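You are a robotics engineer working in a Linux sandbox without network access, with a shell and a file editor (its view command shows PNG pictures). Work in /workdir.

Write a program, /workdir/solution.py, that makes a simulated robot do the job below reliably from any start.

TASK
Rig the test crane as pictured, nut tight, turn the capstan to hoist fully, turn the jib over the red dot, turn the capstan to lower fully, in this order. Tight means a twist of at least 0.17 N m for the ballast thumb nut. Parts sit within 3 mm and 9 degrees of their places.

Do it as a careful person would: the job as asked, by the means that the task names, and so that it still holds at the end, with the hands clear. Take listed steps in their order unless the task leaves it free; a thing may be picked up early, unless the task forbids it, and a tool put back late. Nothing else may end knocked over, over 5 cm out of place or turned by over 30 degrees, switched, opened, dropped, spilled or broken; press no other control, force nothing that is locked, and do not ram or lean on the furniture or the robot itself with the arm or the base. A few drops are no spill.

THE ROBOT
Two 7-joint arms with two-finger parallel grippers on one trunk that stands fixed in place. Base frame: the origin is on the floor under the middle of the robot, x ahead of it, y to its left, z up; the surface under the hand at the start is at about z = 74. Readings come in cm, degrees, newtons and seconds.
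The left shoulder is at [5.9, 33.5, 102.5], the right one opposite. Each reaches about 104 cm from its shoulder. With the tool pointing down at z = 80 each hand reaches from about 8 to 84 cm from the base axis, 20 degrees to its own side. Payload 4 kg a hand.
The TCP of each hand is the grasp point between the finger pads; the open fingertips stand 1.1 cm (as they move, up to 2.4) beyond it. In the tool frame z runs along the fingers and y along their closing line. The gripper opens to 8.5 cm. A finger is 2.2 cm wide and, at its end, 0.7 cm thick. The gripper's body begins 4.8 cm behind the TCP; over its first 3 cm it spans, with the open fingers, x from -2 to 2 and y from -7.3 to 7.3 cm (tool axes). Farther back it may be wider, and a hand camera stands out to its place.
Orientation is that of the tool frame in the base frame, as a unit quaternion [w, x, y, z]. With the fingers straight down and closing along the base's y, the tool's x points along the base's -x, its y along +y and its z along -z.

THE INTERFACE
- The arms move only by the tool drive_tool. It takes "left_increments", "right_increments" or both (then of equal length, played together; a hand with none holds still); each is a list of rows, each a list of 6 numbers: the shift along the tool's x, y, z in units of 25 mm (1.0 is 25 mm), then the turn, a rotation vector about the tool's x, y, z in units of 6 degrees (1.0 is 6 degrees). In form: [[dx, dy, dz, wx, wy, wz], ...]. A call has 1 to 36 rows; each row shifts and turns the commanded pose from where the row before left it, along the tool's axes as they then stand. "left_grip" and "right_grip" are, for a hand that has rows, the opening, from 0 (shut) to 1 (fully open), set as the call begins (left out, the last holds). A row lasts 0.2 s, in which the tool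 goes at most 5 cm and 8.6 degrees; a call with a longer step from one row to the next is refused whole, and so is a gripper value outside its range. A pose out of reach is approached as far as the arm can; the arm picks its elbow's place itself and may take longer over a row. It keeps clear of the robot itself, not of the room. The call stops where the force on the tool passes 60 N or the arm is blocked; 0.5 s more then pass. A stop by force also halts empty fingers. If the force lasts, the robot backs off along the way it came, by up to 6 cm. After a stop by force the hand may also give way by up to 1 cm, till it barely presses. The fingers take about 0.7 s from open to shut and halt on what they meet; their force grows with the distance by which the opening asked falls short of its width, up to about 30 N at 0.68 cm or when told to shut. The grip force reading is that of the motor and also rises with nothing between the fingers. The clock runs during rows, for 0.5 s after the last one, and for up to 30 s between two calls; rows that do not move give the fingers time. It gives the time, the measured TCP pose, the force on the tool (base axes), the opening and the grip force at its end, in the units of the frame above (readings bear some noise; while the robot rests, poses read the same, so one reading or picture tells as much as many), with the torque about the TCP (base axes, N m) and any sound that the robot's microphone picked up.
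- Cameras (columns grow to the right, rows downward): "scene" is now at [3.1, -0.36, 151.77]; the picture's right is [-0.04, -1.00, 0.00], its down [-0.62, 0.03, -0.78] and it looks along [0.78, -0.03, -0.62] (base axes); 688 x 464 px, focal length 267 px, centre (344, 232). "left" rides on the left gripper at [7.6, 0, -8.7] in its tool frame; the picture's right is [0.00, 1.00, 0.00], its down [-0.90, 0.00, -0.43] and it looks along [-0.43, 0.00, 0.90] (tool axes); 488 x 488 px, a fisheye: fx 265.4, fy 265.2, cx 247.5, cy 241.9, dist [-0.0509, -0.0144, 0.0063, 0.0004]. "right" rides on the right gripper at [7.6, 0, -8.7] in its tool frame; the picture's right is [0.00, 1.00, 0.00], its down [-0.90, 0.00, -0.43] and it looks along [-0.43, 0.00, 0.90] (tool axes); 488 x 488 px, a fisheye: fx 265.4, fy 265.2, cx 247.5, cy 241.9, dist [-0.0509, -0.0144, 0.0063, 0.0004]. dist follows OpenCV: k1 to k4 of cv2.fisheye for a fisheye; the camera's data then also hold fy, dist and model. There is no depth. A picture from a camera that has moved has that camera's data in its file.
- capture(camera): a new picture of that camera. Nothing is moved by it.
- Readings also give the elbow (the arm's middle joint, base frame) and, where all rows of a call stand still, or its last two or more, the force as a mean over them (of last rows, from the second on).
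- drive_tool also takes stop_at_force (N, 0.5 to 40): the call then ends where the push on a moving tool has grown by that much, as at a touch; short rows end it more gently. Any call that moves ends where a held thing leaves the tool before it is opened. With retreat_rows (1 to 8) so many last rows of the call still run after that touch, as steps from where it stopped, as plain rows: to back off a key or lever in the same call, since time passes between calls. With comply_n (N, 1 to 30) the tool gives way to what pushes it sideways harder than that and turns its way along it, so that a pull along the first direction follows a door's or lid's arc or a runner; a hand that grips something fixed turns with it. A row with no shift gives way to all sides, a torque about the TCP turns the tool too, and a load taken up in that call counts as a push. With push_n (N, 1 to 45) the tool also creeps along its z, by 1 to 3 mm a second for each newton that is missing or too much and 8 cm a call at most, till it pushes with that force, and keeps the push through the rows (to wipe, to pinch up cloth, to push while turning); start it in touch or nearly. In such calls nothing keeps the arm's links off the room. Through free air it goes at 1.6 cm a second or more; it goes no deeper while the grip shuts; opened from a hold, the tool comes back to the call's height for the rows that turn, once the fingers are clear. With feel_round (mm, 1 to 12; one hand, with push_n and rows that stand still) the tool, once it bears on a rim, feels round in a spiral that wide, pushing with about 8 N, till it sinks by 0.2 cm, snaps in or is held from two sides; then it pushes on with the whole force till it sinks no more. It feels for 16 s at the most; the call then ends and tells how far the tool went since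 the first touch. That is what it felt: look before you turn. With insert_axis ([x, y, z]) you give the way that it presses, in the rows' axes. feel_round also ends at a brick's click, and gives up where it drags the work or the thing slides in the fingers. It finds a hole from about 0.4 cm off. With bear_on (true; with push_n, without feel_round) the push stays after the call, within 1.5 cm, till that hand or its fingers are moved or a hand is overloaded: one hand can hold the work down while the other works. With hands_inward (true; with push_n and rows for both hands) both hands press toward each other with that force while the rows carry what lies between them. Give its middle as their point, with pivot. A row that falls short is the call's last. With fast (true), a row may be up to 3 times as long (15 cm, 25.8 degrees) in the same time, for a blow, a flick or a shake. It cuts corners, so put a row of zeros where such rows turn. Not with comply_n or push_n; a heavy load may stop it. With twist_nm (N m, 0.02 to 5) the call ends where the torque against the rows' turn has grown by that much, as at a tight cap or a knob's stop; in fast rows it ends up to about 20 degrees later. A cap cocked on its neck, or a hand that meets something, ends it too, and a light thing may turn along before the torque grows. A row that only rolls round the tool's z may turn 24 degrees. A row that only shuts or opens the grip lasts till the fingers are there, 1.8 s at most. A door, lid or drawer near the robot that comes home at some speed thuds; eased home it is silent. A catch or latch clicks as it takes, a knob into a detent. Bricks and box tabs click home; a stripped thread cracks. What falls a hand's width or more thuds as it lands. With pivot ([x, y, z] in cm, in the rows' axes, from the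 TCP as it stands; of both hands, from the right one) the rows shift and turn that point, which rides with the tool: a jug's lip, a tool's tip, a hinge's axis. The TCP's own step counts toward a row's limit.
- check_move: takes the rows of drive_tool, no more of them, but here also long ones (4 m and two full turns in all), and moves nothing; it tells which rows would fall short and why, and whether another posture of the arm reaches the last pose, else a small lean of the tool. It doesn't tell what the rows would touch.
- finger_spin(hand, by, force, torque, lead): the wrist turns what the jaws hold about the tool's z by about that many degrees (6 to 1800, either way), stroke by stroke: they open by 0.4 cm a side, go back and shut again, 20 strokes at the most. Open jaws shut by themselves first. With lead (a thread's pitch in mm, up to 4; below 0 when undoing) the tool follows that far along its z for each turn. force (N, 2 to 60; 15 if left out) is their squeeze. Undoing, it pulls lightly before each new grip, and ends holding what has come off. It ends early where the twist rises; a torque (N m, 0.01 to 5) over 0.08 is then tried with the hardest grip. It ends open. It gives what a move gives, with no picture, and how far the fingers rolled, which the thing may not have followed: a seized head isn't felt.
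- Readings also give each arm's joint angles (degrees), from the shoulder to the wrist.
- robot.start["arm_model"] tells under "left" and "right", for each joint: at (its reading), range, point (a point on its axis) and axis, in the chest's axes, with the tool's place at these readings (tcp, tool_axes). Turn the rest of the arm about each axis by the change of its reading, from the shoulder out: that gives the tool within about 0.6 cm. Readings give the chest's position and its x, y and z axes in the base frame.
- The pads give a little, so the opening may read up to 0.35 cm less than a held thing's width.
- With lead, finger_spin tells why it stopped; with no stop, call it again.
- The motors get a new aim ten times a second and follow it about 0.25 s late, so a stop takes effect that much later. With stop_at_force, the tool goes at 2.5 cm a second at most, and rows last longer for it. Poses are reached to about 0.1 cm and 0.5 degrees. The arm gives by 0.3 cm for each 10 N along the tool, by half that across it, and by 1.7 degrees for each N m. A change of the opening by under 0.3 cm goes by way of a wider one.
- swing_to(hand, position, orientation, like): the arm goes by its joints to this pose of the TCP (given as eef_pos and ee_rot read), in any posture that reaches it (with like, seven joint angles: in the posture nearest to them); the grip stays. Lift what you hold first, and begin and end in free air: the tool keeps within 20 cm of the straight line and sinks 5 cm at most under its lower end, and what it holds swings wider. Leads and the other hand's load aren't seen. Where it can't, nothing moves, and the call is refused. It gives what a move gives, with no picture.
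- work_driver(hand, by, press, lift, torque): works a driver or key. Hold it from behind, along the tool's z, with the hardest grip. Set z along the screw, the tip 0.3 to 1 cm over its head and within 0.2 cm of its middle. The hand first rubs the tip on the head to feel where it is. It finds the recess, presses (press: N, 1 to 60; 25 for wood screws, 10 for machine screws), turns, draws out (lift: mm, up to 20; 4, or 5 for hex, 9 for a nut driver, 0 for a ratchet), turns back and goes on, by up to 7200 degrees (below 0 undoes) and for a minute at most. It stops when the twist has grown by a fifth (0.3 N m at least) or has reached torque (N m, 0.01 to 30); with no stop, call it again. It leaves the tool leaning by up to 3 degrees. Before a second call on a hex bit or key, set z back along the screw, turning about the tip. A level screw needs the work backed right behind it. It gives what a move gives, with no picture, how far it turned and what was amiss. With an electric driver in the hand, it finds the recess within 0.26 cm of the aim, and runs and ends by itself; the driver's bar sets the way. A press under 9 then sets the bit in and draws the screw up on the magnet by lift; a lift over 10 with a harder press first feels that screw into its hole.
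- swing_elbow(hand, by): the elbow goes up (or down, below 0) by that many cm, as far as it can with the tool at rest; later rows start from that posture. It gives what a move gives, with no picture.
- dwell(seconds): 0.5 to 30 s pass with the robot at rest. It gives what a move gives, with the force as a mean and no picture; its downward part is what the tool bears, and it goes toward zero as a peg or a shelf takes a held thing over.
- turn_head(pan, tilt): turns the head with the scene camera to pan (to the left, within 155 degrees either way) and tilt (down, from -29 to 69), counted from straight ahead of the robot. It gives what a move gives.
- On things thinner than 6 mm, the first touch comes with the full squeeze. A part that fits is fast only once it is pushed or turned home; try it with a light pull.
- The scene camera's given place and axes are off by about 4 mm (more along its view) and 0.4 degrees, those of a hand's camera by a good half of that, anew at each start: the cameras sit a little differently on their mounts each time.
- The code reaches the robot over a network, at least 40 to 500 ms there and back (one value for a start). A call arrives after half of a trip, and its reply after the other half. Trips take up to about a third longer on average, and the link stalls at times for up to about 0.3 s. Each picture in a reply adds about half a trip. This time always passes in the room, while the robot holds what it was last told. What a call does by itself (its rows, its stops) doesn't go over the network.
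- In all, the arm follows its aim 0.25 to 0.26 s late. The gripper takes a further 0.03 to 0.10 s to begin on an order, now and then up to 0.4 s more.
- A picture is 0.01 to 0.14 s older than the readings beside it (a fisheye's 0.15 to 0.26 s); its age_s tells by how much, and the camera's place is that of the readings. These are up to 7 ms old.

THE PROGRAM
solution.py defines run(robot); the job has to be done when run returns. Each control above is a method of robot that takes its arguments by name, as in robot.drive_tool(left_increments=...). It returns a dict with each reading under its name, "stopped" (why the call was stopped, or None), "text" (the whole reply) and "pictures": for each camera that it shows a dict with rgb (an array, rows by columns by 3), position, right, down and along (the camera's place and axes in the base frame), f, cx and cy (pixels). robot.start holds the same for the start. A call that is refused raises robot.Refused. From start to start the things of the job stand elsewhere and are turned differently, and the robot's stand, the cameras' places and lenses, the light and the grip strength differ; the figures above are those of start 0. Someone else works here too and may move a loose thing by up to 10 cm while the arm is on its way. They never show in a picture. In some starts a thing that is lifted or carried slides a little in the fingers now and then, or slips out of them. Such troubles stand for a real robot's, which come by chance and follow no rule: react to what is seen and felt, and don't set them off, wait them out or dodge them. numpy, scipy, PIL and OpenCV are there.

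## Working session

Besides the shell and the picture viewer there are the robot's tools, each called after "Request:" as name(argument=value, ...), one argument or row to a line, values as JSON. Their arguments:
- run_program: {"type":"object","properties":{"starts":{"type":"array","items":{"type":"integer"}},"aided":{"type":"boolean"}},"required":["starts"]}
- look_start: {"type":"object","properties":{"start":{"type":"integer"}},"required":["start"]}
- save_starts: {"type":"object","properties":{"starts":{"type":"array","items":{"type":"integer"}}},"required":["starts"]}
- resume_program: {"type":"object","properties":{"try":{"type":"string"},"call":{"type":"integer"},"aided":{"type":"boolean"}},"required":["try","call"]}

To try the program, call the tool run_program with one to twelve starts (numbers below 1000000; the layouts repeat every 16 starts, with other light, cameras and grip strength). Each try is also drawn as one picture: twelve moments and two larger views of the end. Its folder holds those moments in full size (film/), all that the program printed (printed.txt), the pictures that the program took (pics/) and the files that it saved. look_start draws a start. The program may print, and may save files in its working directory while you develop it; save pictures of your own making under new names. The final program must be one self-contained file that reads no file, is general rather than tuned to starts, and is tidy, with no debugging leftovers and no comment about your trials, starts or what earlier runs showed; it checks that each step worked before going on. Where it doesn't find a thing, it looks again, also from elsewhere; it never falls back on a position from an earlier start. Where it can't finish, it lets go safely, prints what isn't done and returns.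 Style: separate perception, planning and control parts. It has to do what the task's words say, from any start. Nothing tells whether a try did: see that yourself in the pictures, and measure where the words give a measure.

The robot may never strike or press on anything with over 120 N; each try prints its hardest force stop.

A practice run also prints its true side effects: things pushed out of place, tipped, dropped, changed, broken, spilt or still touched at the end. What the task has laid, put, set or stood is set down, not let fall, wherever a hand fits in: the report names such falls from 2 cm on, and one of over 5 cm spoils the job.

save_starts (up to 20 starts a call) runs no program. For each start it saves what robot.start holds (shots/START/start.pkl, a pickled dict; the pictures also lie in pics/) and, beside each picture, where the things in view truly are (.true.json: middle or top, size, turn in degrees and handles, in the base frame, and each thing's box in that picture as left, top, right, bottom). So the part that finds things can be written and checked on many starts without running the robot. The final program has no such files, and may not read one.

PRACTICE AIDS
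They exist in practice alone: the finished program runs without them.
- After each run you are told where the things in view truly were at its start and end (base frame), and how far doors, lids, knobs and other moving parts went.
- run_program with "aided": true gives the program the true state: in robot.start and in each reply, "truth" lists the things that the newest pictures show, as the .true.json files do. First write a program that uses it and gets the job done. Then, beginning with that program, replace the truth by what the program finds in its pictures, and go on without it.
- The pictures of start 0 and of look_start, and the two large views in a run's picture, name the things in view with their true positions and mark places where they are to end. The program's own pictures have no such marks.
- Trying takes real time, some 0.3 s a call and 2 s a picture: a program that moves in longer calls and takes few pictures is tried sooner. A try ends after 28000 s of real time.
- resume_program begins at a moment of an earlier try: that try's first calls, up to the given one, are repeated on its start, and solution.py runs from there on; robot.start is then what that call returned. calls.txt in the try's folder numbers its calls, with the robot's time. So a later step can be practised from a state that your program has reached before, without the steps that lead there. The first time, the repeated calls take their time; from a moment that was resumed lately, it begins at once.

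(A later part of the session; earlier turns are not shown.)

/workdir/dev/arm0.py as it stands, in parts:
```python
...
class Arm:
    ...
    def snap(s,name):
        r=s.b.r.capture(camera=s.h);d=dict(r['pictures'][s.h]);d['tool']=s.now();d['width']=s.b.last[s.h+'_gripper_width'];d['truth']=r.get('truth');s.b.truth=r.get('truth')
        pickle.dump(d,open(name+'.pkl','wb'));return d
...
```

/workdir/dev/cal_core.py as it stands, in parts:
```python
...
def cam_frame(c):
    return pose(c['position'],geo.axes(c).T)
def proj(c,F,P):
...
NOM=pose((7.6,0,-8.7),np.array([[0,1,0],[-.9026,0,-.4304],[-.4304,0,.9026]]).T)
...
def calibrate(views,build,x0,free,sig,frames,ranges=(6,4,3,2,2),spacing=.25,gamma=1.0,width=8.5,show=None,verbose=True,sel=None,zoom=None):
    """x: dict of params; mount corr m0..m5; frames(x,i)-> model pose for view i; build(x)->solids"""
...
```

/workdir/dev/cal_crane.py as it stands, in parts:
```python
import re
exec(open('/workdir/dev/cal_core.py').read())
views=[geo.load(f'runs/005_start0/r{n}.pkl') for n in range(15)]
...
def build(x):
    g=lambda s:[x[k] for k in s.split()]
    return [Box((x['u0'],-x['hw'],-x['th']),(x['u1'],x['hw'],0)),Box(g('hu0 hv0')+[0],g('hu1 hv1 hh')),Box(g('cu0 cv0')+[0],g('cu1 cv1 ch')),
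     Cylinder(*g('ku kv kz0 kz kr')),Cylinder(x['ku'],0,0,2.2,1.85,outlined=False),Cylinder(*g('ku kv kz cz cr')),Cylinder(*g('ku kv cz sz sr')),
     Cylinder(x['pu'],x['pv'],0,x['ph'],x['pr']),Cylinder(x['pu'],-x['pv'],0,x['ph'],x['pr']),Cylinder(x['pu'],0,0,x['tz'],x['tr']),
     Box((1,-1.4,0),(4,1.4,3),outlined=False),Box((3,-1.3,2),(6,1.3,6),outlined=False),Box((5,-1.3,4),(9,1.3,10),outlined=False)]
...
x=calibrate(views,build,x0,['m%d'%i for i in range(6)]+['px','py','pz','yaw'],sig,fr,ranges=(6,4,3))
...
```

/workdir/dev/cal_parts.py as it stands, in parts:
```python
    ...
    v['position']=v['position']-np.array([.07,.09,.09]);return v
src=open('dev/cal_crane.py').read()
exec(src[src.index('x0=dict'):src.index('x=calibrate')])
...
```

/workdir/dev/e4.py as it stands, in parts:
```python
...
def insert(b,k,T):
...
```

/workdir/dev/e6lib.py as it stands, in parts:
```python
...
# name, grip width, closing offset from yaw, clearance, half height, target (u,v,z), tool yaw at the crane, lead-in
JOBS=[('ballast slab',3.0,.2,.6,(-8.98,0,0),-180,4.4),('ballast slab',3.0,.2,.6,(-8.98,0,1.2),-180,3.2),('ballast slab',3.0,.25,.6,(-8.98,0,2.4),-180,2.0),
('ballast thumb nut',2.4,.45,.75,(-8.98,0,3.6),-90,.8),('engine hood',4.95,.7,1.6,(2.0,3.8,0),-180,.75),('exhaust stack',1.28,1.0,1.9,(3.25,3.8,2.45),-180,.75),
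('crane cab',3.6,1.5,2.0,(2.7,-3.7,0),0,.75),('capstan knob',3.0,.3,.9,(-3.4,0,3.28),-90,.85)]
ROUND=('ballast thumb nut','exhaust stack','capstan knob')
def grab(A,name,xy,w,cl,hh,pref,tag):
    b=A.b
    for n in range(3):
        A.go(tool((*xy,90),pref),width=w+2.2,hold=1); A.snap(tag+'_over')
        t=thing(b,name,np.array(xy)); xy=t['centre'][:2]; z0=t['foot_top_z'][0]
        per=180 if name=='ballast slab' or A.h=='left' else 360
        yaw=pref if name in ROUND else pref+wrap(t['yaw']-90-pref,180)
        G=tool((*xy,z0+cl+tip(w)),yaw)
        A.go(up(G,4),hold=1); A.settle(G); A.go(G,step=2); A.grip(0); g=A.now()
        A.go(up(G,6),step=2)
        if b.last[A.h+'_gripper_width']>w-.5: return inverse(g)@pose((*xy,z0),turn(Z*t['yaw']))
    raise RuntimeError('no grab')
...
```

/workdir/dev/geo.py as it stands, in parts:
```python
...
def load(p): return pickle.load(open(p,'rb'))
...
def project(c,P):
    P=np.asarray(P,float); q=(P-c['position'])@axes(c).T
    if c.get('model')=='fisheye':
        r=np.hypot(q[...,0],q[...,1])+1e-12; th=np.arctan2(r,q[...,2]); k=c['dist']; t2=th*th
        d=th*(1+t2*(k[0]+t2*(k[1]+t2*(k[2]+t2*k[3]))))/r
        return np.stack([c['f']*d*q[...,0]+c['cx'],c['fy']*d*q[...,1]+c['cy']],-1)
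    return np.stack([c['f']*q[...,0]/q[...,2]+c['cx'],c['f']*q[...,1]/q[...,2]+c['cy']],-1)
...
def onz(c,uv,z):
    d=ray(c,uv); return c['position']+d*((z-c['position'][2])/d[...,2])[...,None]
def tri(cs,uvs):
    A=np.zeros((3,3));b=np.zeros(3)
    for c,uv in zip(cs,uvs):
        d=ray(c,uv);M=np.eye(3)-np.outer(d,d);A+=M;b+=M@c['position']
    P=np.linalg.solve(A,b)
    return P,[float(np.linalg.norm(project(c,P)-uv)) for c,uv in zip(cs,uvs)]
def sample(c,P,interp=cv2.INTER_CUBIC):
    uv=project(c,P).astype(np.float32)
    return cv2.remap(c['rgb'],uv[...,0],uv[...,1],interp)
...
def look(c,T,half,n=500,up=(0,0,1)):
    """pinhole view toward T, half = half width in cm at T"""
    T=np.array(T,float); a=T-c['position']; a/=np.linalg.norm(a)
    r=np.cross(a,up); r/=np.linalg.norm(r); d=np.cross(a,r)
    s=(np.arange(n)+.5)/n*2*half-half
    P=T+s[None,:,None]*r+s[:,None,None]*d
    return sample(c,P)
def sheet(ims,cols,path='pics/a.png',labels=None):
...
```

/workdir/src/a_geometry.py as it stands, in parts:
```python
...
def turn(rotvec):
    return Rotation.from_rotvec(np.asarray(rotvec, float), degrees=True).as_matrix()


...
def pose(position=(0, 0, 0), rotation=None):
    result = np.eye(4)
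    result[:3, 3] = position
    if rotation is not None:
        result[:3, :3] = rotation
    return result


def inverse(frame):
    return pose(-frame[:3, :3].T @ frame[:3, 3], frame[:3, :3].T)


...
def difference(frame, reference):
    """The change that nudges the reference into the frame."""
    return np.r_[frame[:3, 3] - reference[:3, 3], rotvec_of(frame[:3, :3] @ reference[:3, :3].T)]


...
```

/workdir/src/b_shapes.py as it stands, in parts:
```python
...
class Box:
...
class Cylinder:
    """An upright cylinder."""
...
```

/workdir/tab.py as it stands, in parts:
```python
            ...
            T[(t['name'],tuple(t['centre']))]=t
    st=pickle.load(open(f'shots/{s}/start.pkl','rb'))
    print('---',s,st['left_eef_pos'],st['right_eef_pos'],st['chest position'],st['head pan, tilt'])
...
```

View /workdir/pics/a.png

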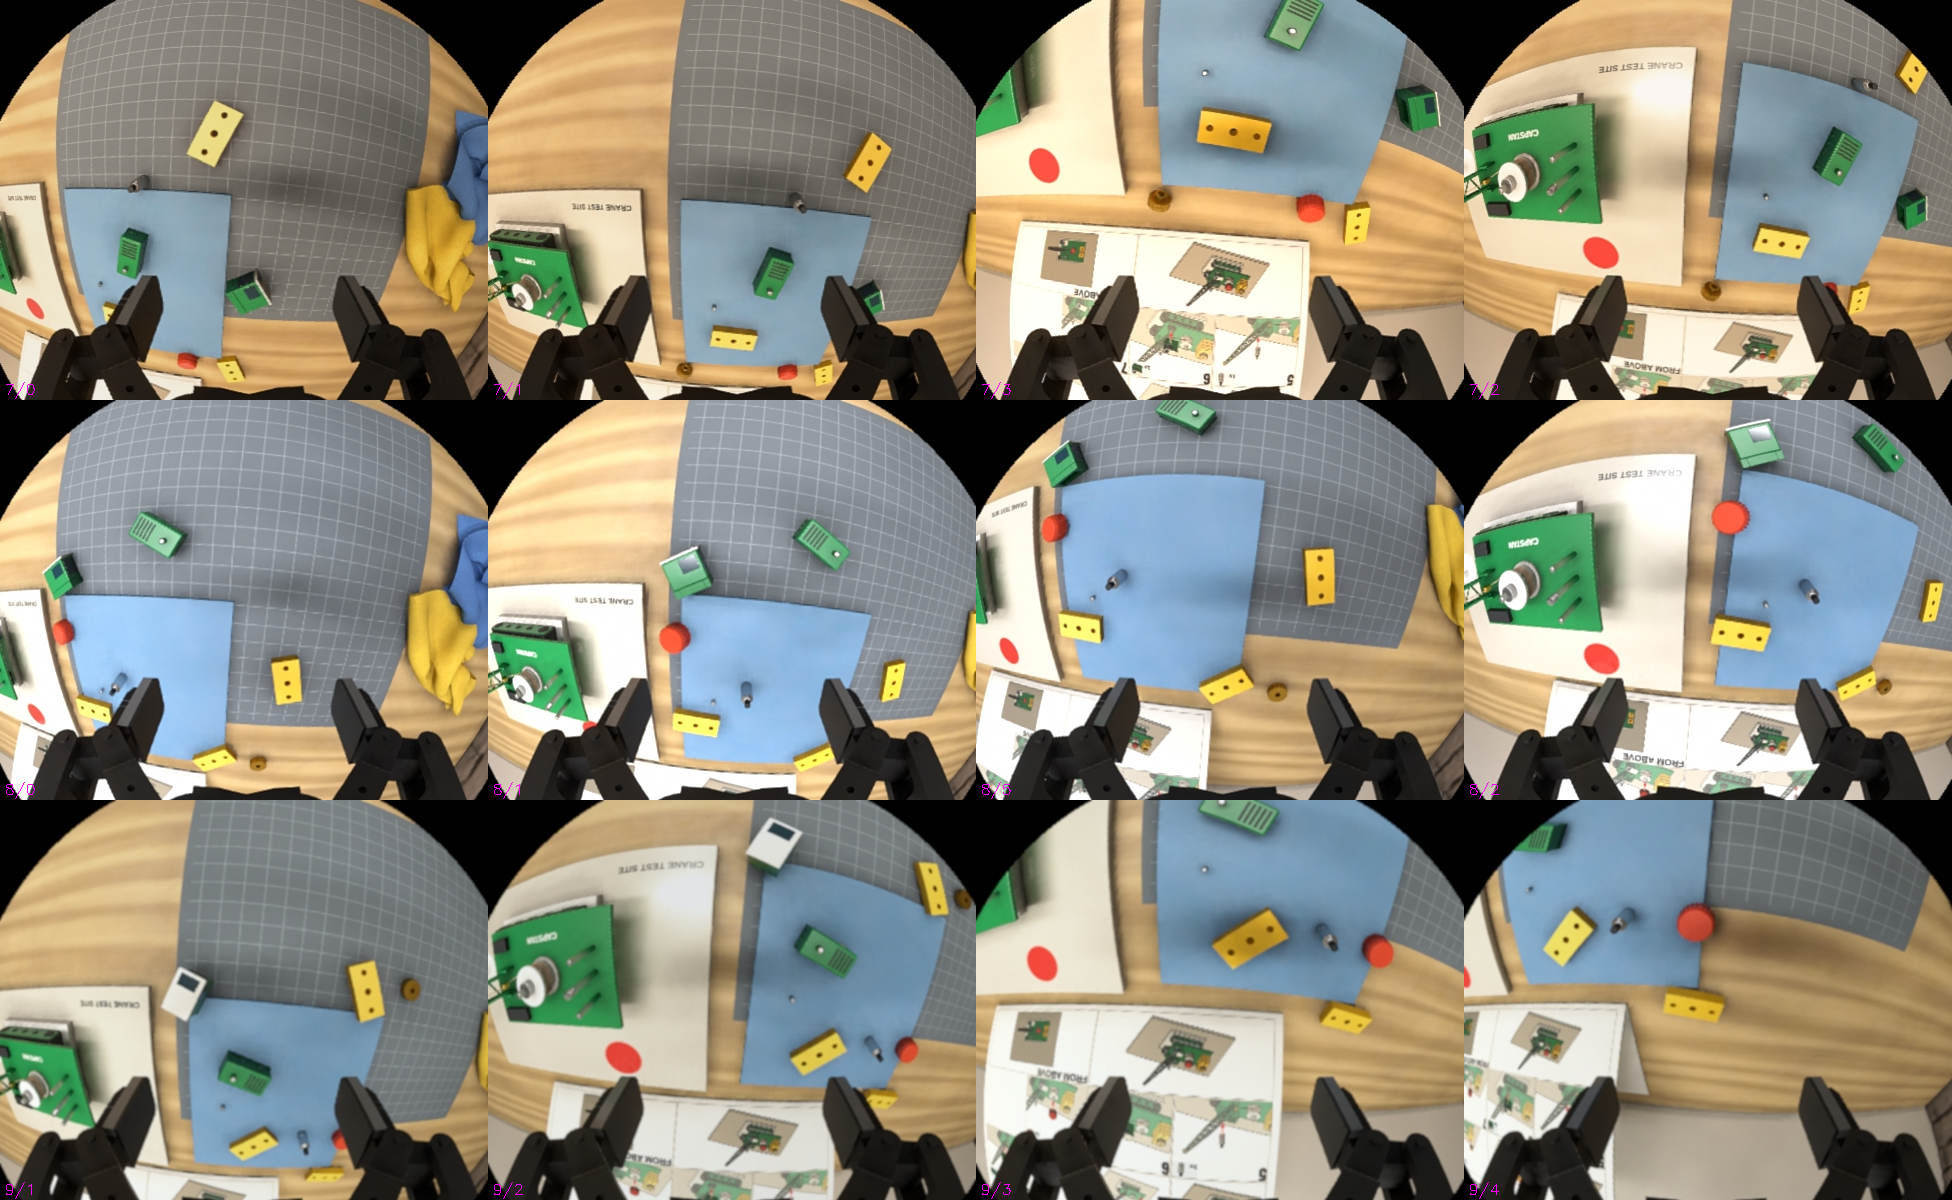

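```bash
cd /workdir; for d in 009_start4 011_start4 011_start52; do echo $d; sed '/=====NUT/,$d' runs/$d/printed.txt | grep "vs target" | sed 's/.*err \(\[[^]]*\]\).*/\1/' | tr '\n' ' '; echo; done
python - <<'EOF'
import sys; sys.path.insert(0,'dev')
import geo,numpy as np,cv2
V=[geo.load(f'runs/005_start0/r{n}.pkl') for n in range(15)]
geo.sheet([v['rgb'][:420] for v in [V[i] for i in (0,1,2,3,5,6,7,9)]]+[geo.load(f'runs/007_start9/c{n}.pkl')['rgb'][:420] for n in range(4)],4,labels=[0,1,2,3,5,6,7,9,'c0','c1','c2','c3'])
EOF
```

```text
009_start4
[-0.12, 0.07, -0.0, 0.11, 0.0, -0.0] [0.0, 0.03, -0.01, 0.23, 0.0, -0.0] [-0.05, 0.02, 1.39, 0.23, -0.0, -0.0] [-0.07, 0.03, 0.88, -0.11, 0.23, 0.11] [-0.05, 0.03, 0.94, 0.23, -0.0, 0.23] [-0.05, 0.07, 0.93, 0.0, 0.23, -0.0] [-0.04, 0.05, 0.94, 0.34, -0.0, 0.23] [-0.03, 0.02, 1.01, -0.12, -0.23, -0.0] [-0.05, 0.16, 0.94, -0.23, 0.34, 0.11] [-0.06, 0.13, 0.94, 0.11, -0.0, 0.11] [-0.04, 0.02, 0.92, 0.11, -0.34, 0.23] [-0.05, 0.01, 0.92, 0.23, 0.23, -0.0] [0.04, 0.01, 0.91, 0.0, -0.16, 0.0] 
011_start4
[0.01, 0.03, 0.01, 0.11, 0.0, -0.0] [-0.07, 0.01, 0.03, 0.34, -0.23, 0.0] [-0.03, -0.01, 0.3, -0.0, -0.46, -0.0] [-0.01, 0.04, 0.63, 0.0, -0.32, 0.0] 
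011_start52
[0.1, 0.11, 0.02, -0.34, 0.11, 0.11] [0.01, -0.07, 0.03, 0.23, -0.11, 0.11] [-0.13, -0.03, 0.01, -0.11, -0.0, 0.0] [-0.02, 0.05, 0.62, 0.0, 0.16, 0.0] 
```

View /workdir/pics/a.png

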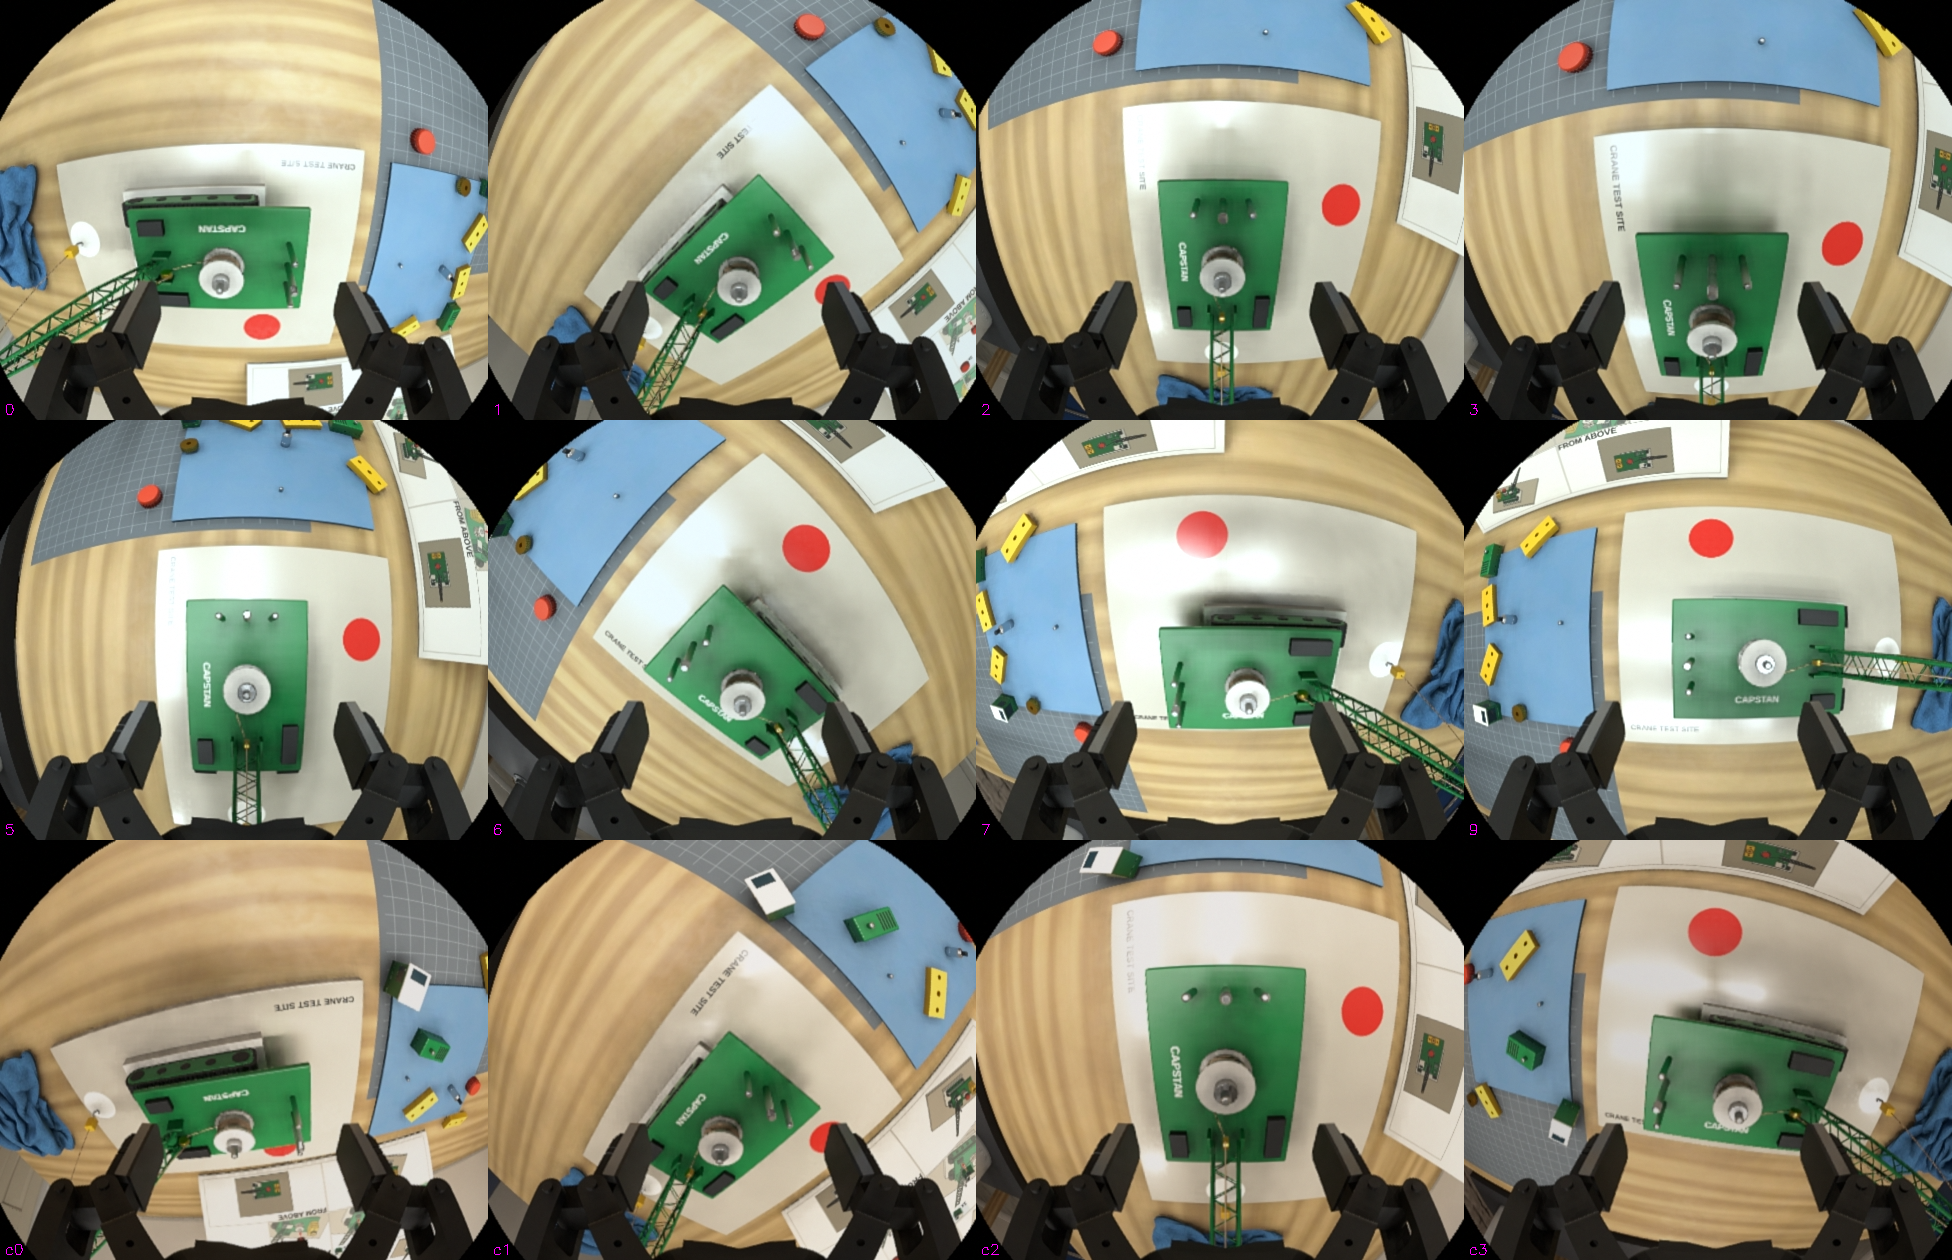

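```bash
cd /workdir; cat > dev/cal_site.py <<'EOF'
exec(open('/workdir/dev/cal_core.py').read())
src=open('dev/cal_crane.py').read()
exec(src[src.index('views='):src.index('free=[k')])
m={k:x[k] for k in ['m%d'%i for i in range(6)]+['px','py','pz','yaw']}
def fixed(v):
    v=dict(v);mm=np.array([m['m%d'%i] for i in range(6)]);F=cam_frame(v)@pose(mm[:3],turn(mm[3:]));v['position']=F[:3,3];v['right'],v['down'],v['along']=F[:3,:3].T;return v
V=[fixed(v) for v in views];pickle.dump((V,m),open('dev/V.pkl','wb'))
y0=dict(m,u0=-17.5,u1=17.5,v0=-10,v1=17,pt=-6.3,du=-9.5,dv=11.3,dr=2.1,bu0=-42.5,bu1=-21.5,bv0=-9,bv1=16,bt=-6.08,dz=-6.3)
deck=build(x)
for s in deck: s.outlined=False
b2=lambda x:[Box((x['u0'],x['v0'],-6.7),(x['u1'],x['v1'],x['pt'])),Cylinder(x['du'],x['dv'],x['dz'],x['dz']+.01,x['dr']),Box((x['bu0'],x['bv0'],-6.7),(x['bu1'],x['bv1'],x['bt'])),Box((-7,-6.5,-6.3),(7,6.5,-1),outlined=False)]+deck
calibrate(views,b2,y0,[k for k in y0 if k not in m],{},fr,ranges=(8,6,4,3,2),spacing=.5)
ims=[geo.look(V[i],(62.5,-32.3,80),2.5,400) for i in (0,7,9)]+[geo.look(V[i],(62.5,-17.5,77),9,400) for i in (0,7)]
# side ortho views of the jib in the plane v=0
for i in (0,7):
    u,z=np.meshgrid(np.linspace(-4,20,600),np.linspace(22,-2,600));im=geo.sample(V[i],np.stack([0*u+62.5,-17.5-u,80.68+z],-1)).copy()
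    for a in range(-4,21,2):
        for b in range(-2,23,2): cv2.circle(im,(int((a+4)*25),int((22-b)*25)),2,(255,0,255),-1)
    ims.append(cv2.resize(im,(400,400),interpolation=cv2.INTER_AREA))
S=geo.load('runs/007_start9/scene.pkl')
ims.append(cv2.resize(S['rgb'][130:290,300:460],(400,400),interpolation=cv2.INTER_CUBIC))
geo.sheet(ims,4)
EOF
python dev/cal_site.py
```

```text
median res per view [0.58, 0.45, 0.44, 0.46, 0.55, 0.54, 0.36, 0.4, 0.51, 0.53, 0.47, 0.49, 0.5, 0.69, 0.49]
{'m0': -0.072, 'm1': 0.016, 'm2': 0.292, 'm3': -0.123, 'm4': 0.357, 'm5': -0.081, 'px': 62.54, 'py': -17.446, 'pz': 80.666, 'yaw': -90.204}
median res per view [0.35, 0.44, 0.25, 0.32, 0.39, 0.34, 0.36, 0.6, 0.87, 0.33, 0.21, 0.41, 0.51, 0.39, 0.36]
{'u0': -17.392, 'u1': 17.265, 'v0': -9.842, 'v1': 16.876, 'pt': -5.202, 'du': -9.5, 'dv': 11.3, 'dr': 2.1, 'bu0': -42.338, 'bu1': -21.625, 'bv0': -8.973, 'bv1': 15.926, 'bt': -6.208, 'dz': -6.3}
```

View /workdir/pics/a.png

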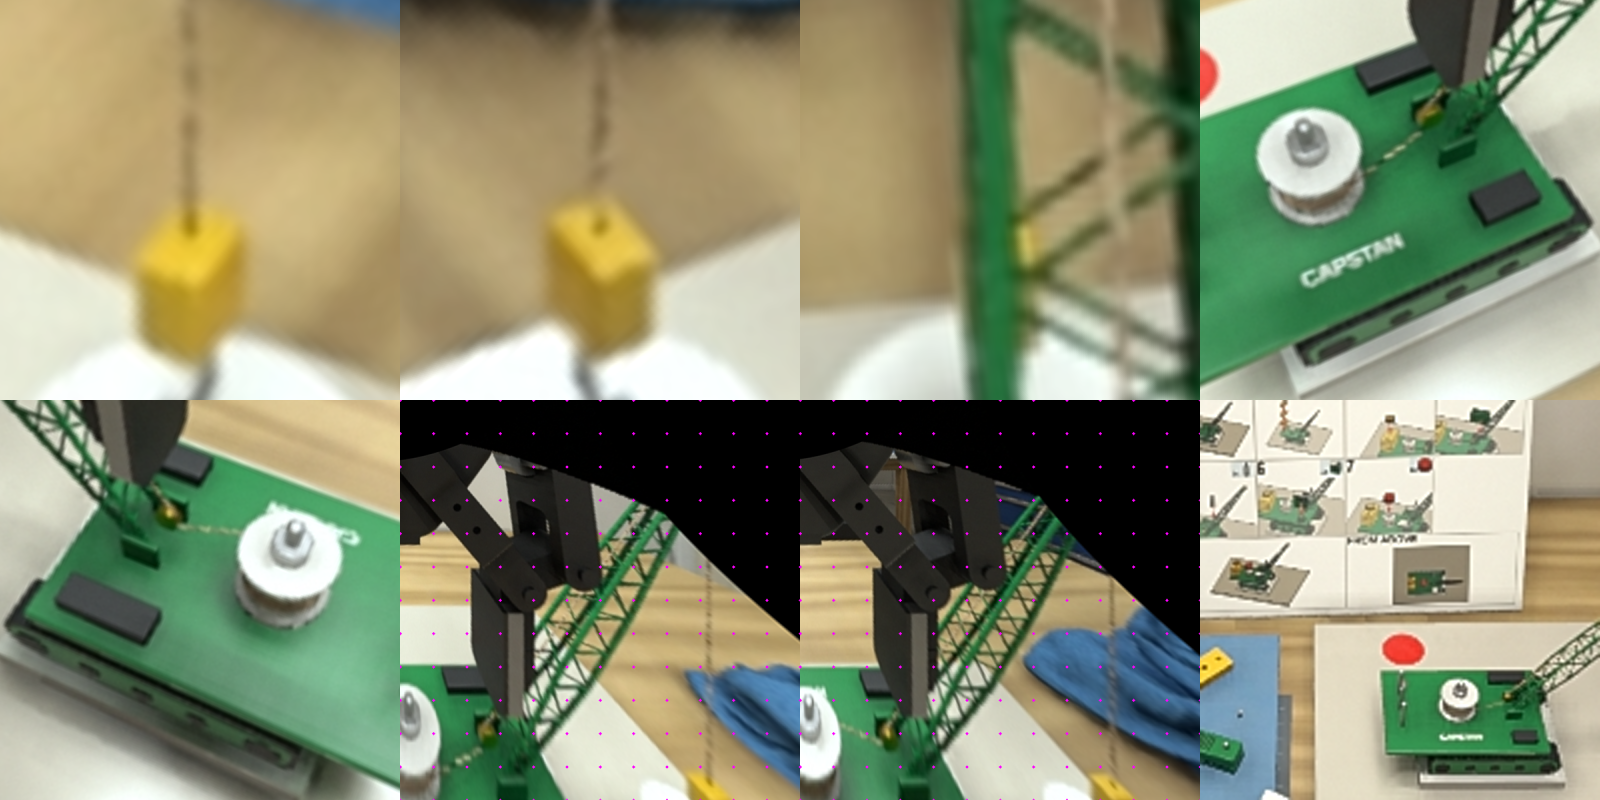

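```bash
cd /workdir; python - <<'EOF'
import sys; sys.path.insert(0,'dev')
import geo,numpy as np,cv2,pickle
V,m=pickle.load(open('dev/V.pkl','rb'))
cs,uvs,hs,huv=[],[],[],[]
for i,v in enumerate(V):
    h=cv2.cvtColor(v['rgb'],cv2.COLOR_RGB2HSV);red=((h[...,0]<8)|(h[...,0]>172))&(h[...,1]>110)
    n,l,st,c=cv2.connectedComponentsWithStats(red.astype('u1'));u=geo.project(v,(73.8,-8,74.5))
    k=1+np.argmin(np.linalg.norm(c[1:]-u,axis=1))
    if i in(2,3,5,6,7,9): cs.append(v);uvs.append(c[k]);ys,xs=np.where(l==k);P=geo.onz(v,np.stack([xs,ys],1),75.3);print(i,np.ptp(P,axis=0).round(2),P.mean(0).round(2))
    y=(h[...,0]>19)&(h[...,0]<32)&(h[...,1]>170)
    n,l,st,c=cv2.connectedComponentsWithStats(y.astype('u1'));u=geo.project(v,(62.5,-32.3,80.3))
    k=1+np.argmin(np.linalg.norm(c[1:]-u,axis=1))
    if i in(0,7,8) and np.linalg.norm(c[k]-u)<10: hs.append(v);huv.append(c[k])
print(geo.tri(cs,uvs));print(geo.tri(hs,huv))
ims=[]
for i,y in((0,62.5-5.3),(7,62.5+5.3)):
    u,z=np.meshgrid(np.linspace(-12,12,720),np.linspace(3,-9,360));im=geo.sample(V[i],np.stack([0*u+y,-17.5-u,80.68+z],-1)).copy()
    for a in range(-12,13,2):
        for b in range(-8,3,2): cv2.circle(im,(int((a+12)*30),int((3-b)*30)),2,(255,0,255),-1)
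    ims.append(im)
S=geo.load('runs/007_start9/scene.pkl');ims.append(S['rgb'][:360]);ims.append(geo.load('runs/007_start7/scene.pkl')['rgb'][:360])
geo.sheet(ims,2)
for s in(4,7,8,9,10,11,13):
    T=geo.load(f'runs/007_start{s}/scene.pkl')['truth'];T=T['things'] if isinstance(T,dict) else T
    print(s,[(t['name'][:7],t['centre'],t.get('yaw'),t.get('pivot')) for t in T if t['name'] in('leaflet','jib')])
EOF
```

```text
2 [4.82 4.74 0.  ] [ 75.37 -10.07  75.3 ]
3 [4.82 4.73 0.  ] [ 75.37 -10.07  75.3 ]
5 [4.69 4.72 0.  ] [ 75.33 -10.03  75.3 ]
6 [4.77 4.77 0.  ] [ 75.33 -10.1   75.3 ]
7 [4.05 4.51 0.  ] [ 75.95 -10.4   75.3 ]
9 [4.71 4.67 0.  ] [ 75.33 -10.04  75.3 ]
(array([ 75.64942831, -10.20526789,  74.66189567]), [0.39572144157955436, 1.382927347852009, 1.5737314463294023, 2.119755425241081, 3.651701181077411, 1.7159919319642634])
(array([ 62.5432438 , -32.23502442,  78.76342504]), [0.42361972884395116, 0.42253851084441535])
4 [('jib', [57.5, -23.4, 83.7], None, [57.5, -22.5, 80.7])]
7 [('jib', [62.5, -13.4, 83.7], None, [62.5, -12.5, 80.7])]
8 [('jib', [57.5, -13.4, 83.7], None, [57.5, -12.5, 80.7])]
9 [('jib', [57.5, -18.4, 83.7], None, [57.5, -17.5, 80.7])]
10 [('jib', [62.5, -18.4, 83.7], None, [62.5, -17.5, 80.7])]
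11 [('jib', [62.5, -28.4, 83.7], None, [62.5, -27.5, 80.7])]
13 [('jib', [62.5, -13.4, 83.7], None, [62.5, -12.5, 80.7])]
```

View /workdir/pics/a.png

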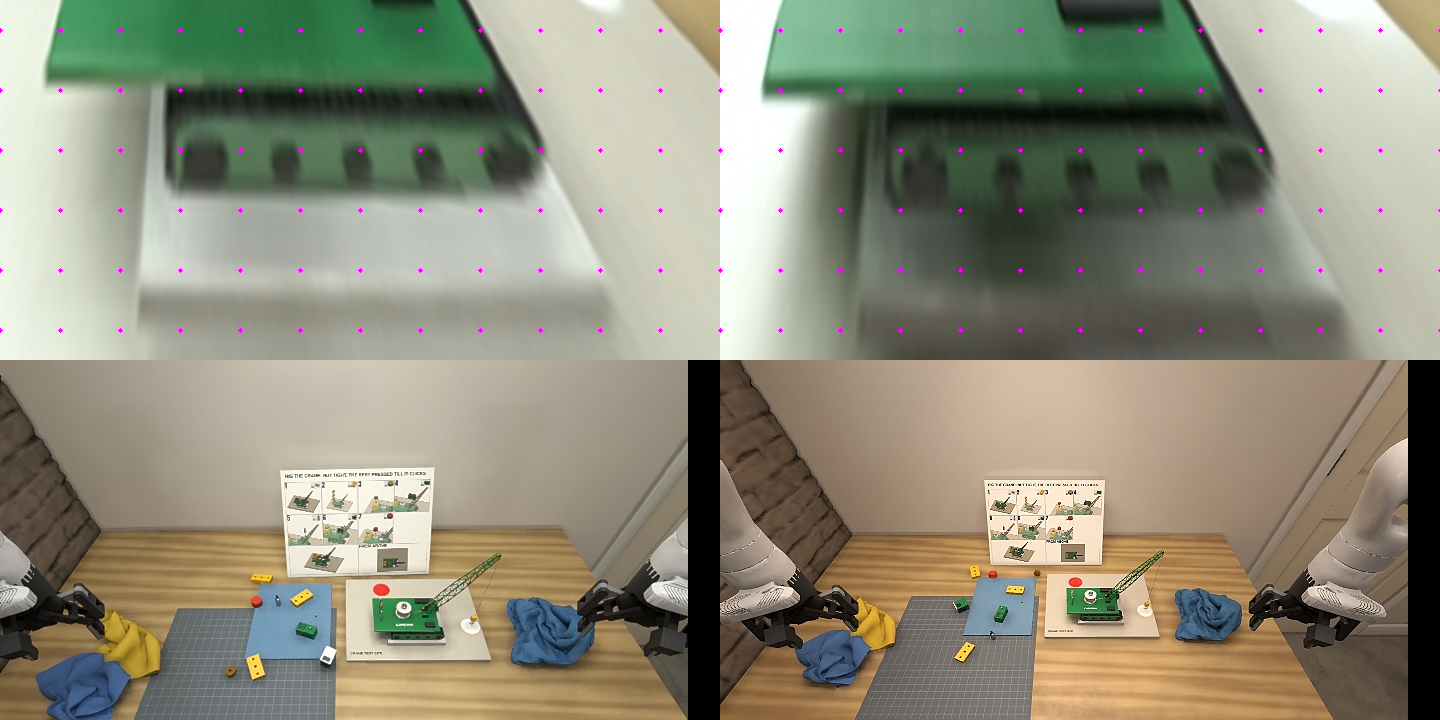

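```bash
cd /workdir; cat > dev/colstat.py <<'EOF'
import sys; sys.path.insert(0,'dev')
import geo,numpy as np,cv2,pickle,glob,json
def T_(t): return t['things'] if isinstance(t,dict) else t
data=[]
for f in sorted(glob.glob('runs/007_*/s[0-9].pkl')): v=geo.load(f);data.append((f[9:],v,T_(v['truth'])))
for s in list(range(32))+[36,37,38,52]:
    st=geo.load(f'shots/{s}/start.pkl');data.append((f'shot{s}',st['pictures']['left'],json.load(open(f'shots/{s}/pics/000_left.true.json'))['things']))
P={k:[] for k in('wood','ballast slab','ballast thumb nut','engine hood','capstan knob')}
rel={k:[] for k in P}
for name,v,T in data:
    im=cv2.GaussianBlur(v['rgb'].astype('f4'),(0,0),.7)+1;R,G,B=im.transpose(2,0,1)
    h=(G-B)/(R-B+1e-3);s=(R-B)/R;w=(R>70)&(s>.25)&(h>.35)&(h<.8)&(s<.72)
    f=(G-B)/R;wm=np.median(f[w]);hm=np.median(h[w]);sm=np.median(s[w])
    rs=np.random.RandomState(0);i=rs.choice(w.sum(),150);P['wood']+=list(np.c_[h[w][i],s[w][i]]);rel['wood']+=list(np.c_[h[w][i]-hm,s[w][i]-sm])
    for t in T:
        if t['name'] in P and t.get('tilt',0)<3:
            c=np.array(t['centre'],float);top=t['foot_top_z'][1] if 'hood' not in t['name'] else t['foot_top_z'][0]+2.45
            a=np.radians(t['yaw']);ux=np.array([np.cos(a),np.sin(a),0]);uy=np.array([-ux[1],ux[0],0]);c[2]=top
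            pts=[c+ux*x+uy*y for x,y in {'ballast slab':[(.8,1),(-.8,1),(.8,-1),(-.8,-1)],'ballast thumb nut':[(.7,0),(0,.7),(-.7,0),(0,-.7)],'engine hood':[(.4,0),(.4,.6),(.4,-.6)],'capstan knob':[(0,0),(.6,0),(0,.6)]}[t['name']]]
            for u in geo.project(v,pts):
                if 5<u[0]<480 and 5<u[1]<270 and np.hypot(u[0]-247,u[1]-242)<240:
                    y,x=int(u[1]+.5),int(u[0]+.5);r,g,b=im[y,x]
                    P[t['name']].append((h[y,x],s[y,x]) if 'hood' not in t['name'] else ((g-max(r,b))/g,0));rel[t['name']].append((h[y,x]-hm,s[y,x]-sm))
ims=[]
for D,x0,y0 in((P,0,0),(rel,-.6,-.5)):
    im=np.full((600,800,3),255,np.uint8)
    for k,c in(('wood',(150,150,150)),('ballast slab',(255,0,0)),('ballast thumb nut',(0,0,255)),('capstan knob',(0,160,0))):
        for h,s in D[k]: cv2.circle(im,(int((h-x0+.1)*600),int(599-(s-y0)*580)),1 if k=='wood' else 2,c,-1)
    for a in np.arange(0,1.2,.1): cv2.putText(im,'%.1f'%(a+x0),(int((a+.1)*600)-10,595),0,.4,(0,0,0));cv2.putText(im,'%.1f'%(a+y0),(0,int(603-a*580)),0,.4,(0,0,0))
    ims.append(im)
geo.sheet(ims,2);print(np.percentile(np.array(P['engine hood'])[:,0],[0,1,5,50,95]))
EOF
python dev/colstat.py
```

```text
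[-0.02582731  0.10940776  0.17183081  0.28412056  0.45728539]
```

View /workdir/pics/a.png

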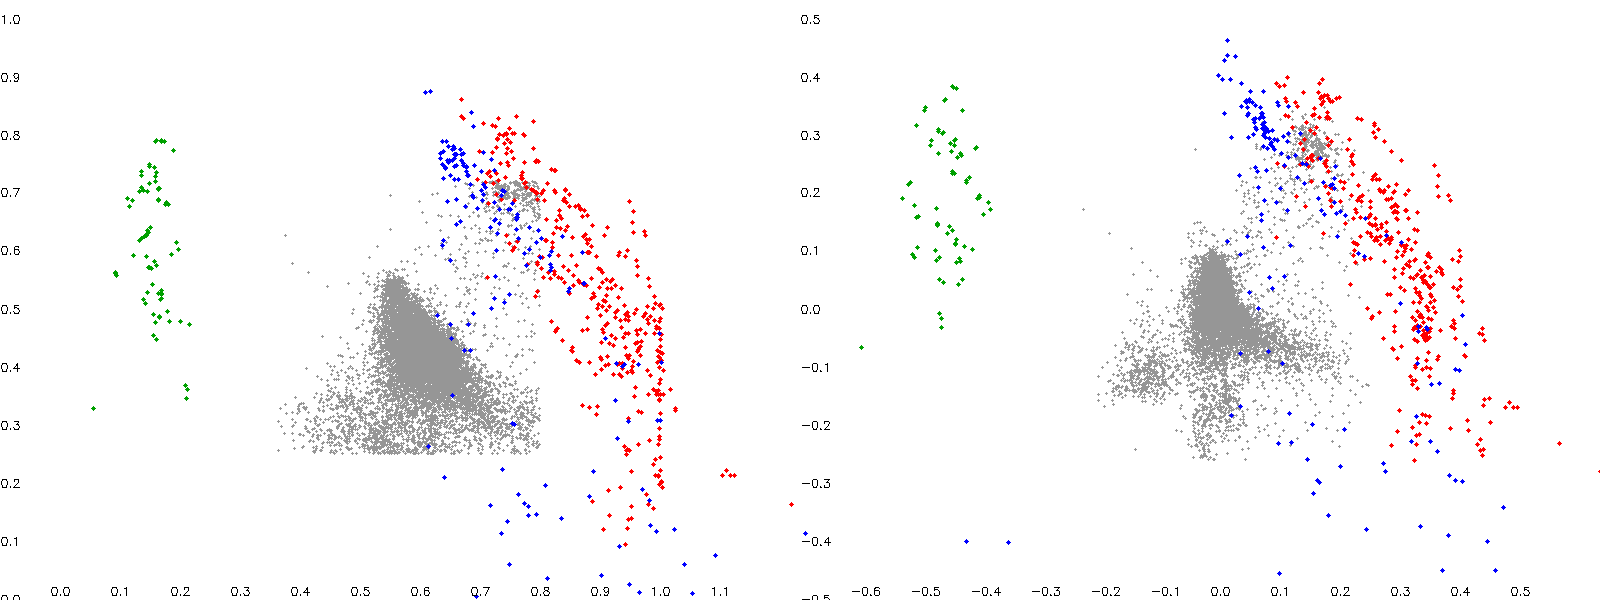

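```bash
cd /workdir; python - <<'EOF'
exec(open('dev/cal_core.py').read())
import glob
np.set_printoptions(precision=4,suppress=True,linewidth=200)
v=geo.load('runs/011_start4/R0_over.pkl');print({k:x for k,x in v.items() if k not in('rgb','truth','tool')})
for d in('011_start4','011_start52'):
  for h in 'RL':
    D=[];M=[]
    for f in glob.glob(f'runs/{d}/{h}*.pkl'):
        v=geo.load(f);T=cam_frame(v)@inverse(NOM);D.append(np.r_[cam_frame(v)[:3,3]-(v['tool']@NOM)[:3,3],difference(T,v['tool'])[3:]]);M.append(difference(inverse(v['tool'])@cam_frame(v),NOM))
    print(d,h,len(D),np.mean(D,0),np.std(D,0),'\n   tool frame',np.mean(M,0),np.std(M,0))
EOF
python - <<'EOF'
import sys; sys.path.insert(0,'/workdir/dev')
import geo
ims=[geo.look(geo.load(f'/workdir/runs/007_start7/s{k}.pkl'),(79.9,8.8,75.2),2.2,320) for k in (2,3)]
ims+=[geo.look(geo.load(f'/workdir/runs/011_start4/{k}.pkl'),p,3,320) for k,p in (('R3_over',(38.5,-10.5,74.8)),('R3_hover',(57.5,-13.5,85.8)),('R3_done',(57.5,-13.5,85)),('R5_done',(63.7,-25.5,76.7)),('R7_over',(56.9,12.2,75.5)),('R7_hover',(57.5,-19,86)),('R4_hover',(61.3,-24.5,83.6)),('R6_over',(38.5,-10.5,76)))]
geo.sheet(ims,5,path='/workdir/pics/a.png')
EOF
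```

```text
{'position': array([51.55,  4.41, 98.58]), 'right': array([-0.0024, -1.    ,  0.0022]), 'down': array([-0.9036,  0.003 ,  0.4284]), 'along': array([-0.4284, -0.0009, -0.9036]), 'f': 265.4, 'cx': 247.5, 'cy': 241.9, 'fy': 265.2, 'dist': array([-0.0509, -0.0144,  0.0063,  0.0004]), 'model': 'fisheye', 'age_s': 0.185, 'width': 5.2}
011_start4 R 31 [-0.1326 -0.063   0.073  -0.0216  0.0214  0.0255] [0.0268 0.0191 0.0237 0.0408 0.0426 0.0367] 
   tool frame [-0.095   0.0086 -0.0731 -0.0112 -0.0133 -0.0255] [0.0841 0.0805 0.0235 0.0479 0.0425 0.0367]
011_start4 L 4 [-0.1079 -0.03    0.1125 -0.0376  0.0032  0.0521] [0.0148 0.0068 0.0143 0.0317 0.0511 0.0429] 
   tool frame [ 0.0301  0.1081 -0.1123 -0.0032  0.0379 -0.0521] [0.0071 0.0148 0.0143 0.051  0.0316 0.0428]
011_start52 R 31 [-0.049   0.0771  0.0489  0.0472 -0.0914 -0.0677] [0.0296 0.0296 0.0199 0.0431 0.0448 0.0495] 
   tool frame [-0.0312 -0.0477 -0.0489  0.0126  0.0551  0.0678] [0.0597 0.0574 0.0199 0.0746 0.0755 0.0494]
011_start52 L 4 [-0.0317  0.1392  0.0756 -0.0248 -0.07   -0.0522] [0.0108 0.0124 0.0217 0.0334 0.0374 0.0182] 
   tool frame [-0.1393  0.0314 -0.0754  0.07    0.0248  0.0521] [0.0124 0.0111 0.0217 0.0375 0.0333 0.0182]
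```

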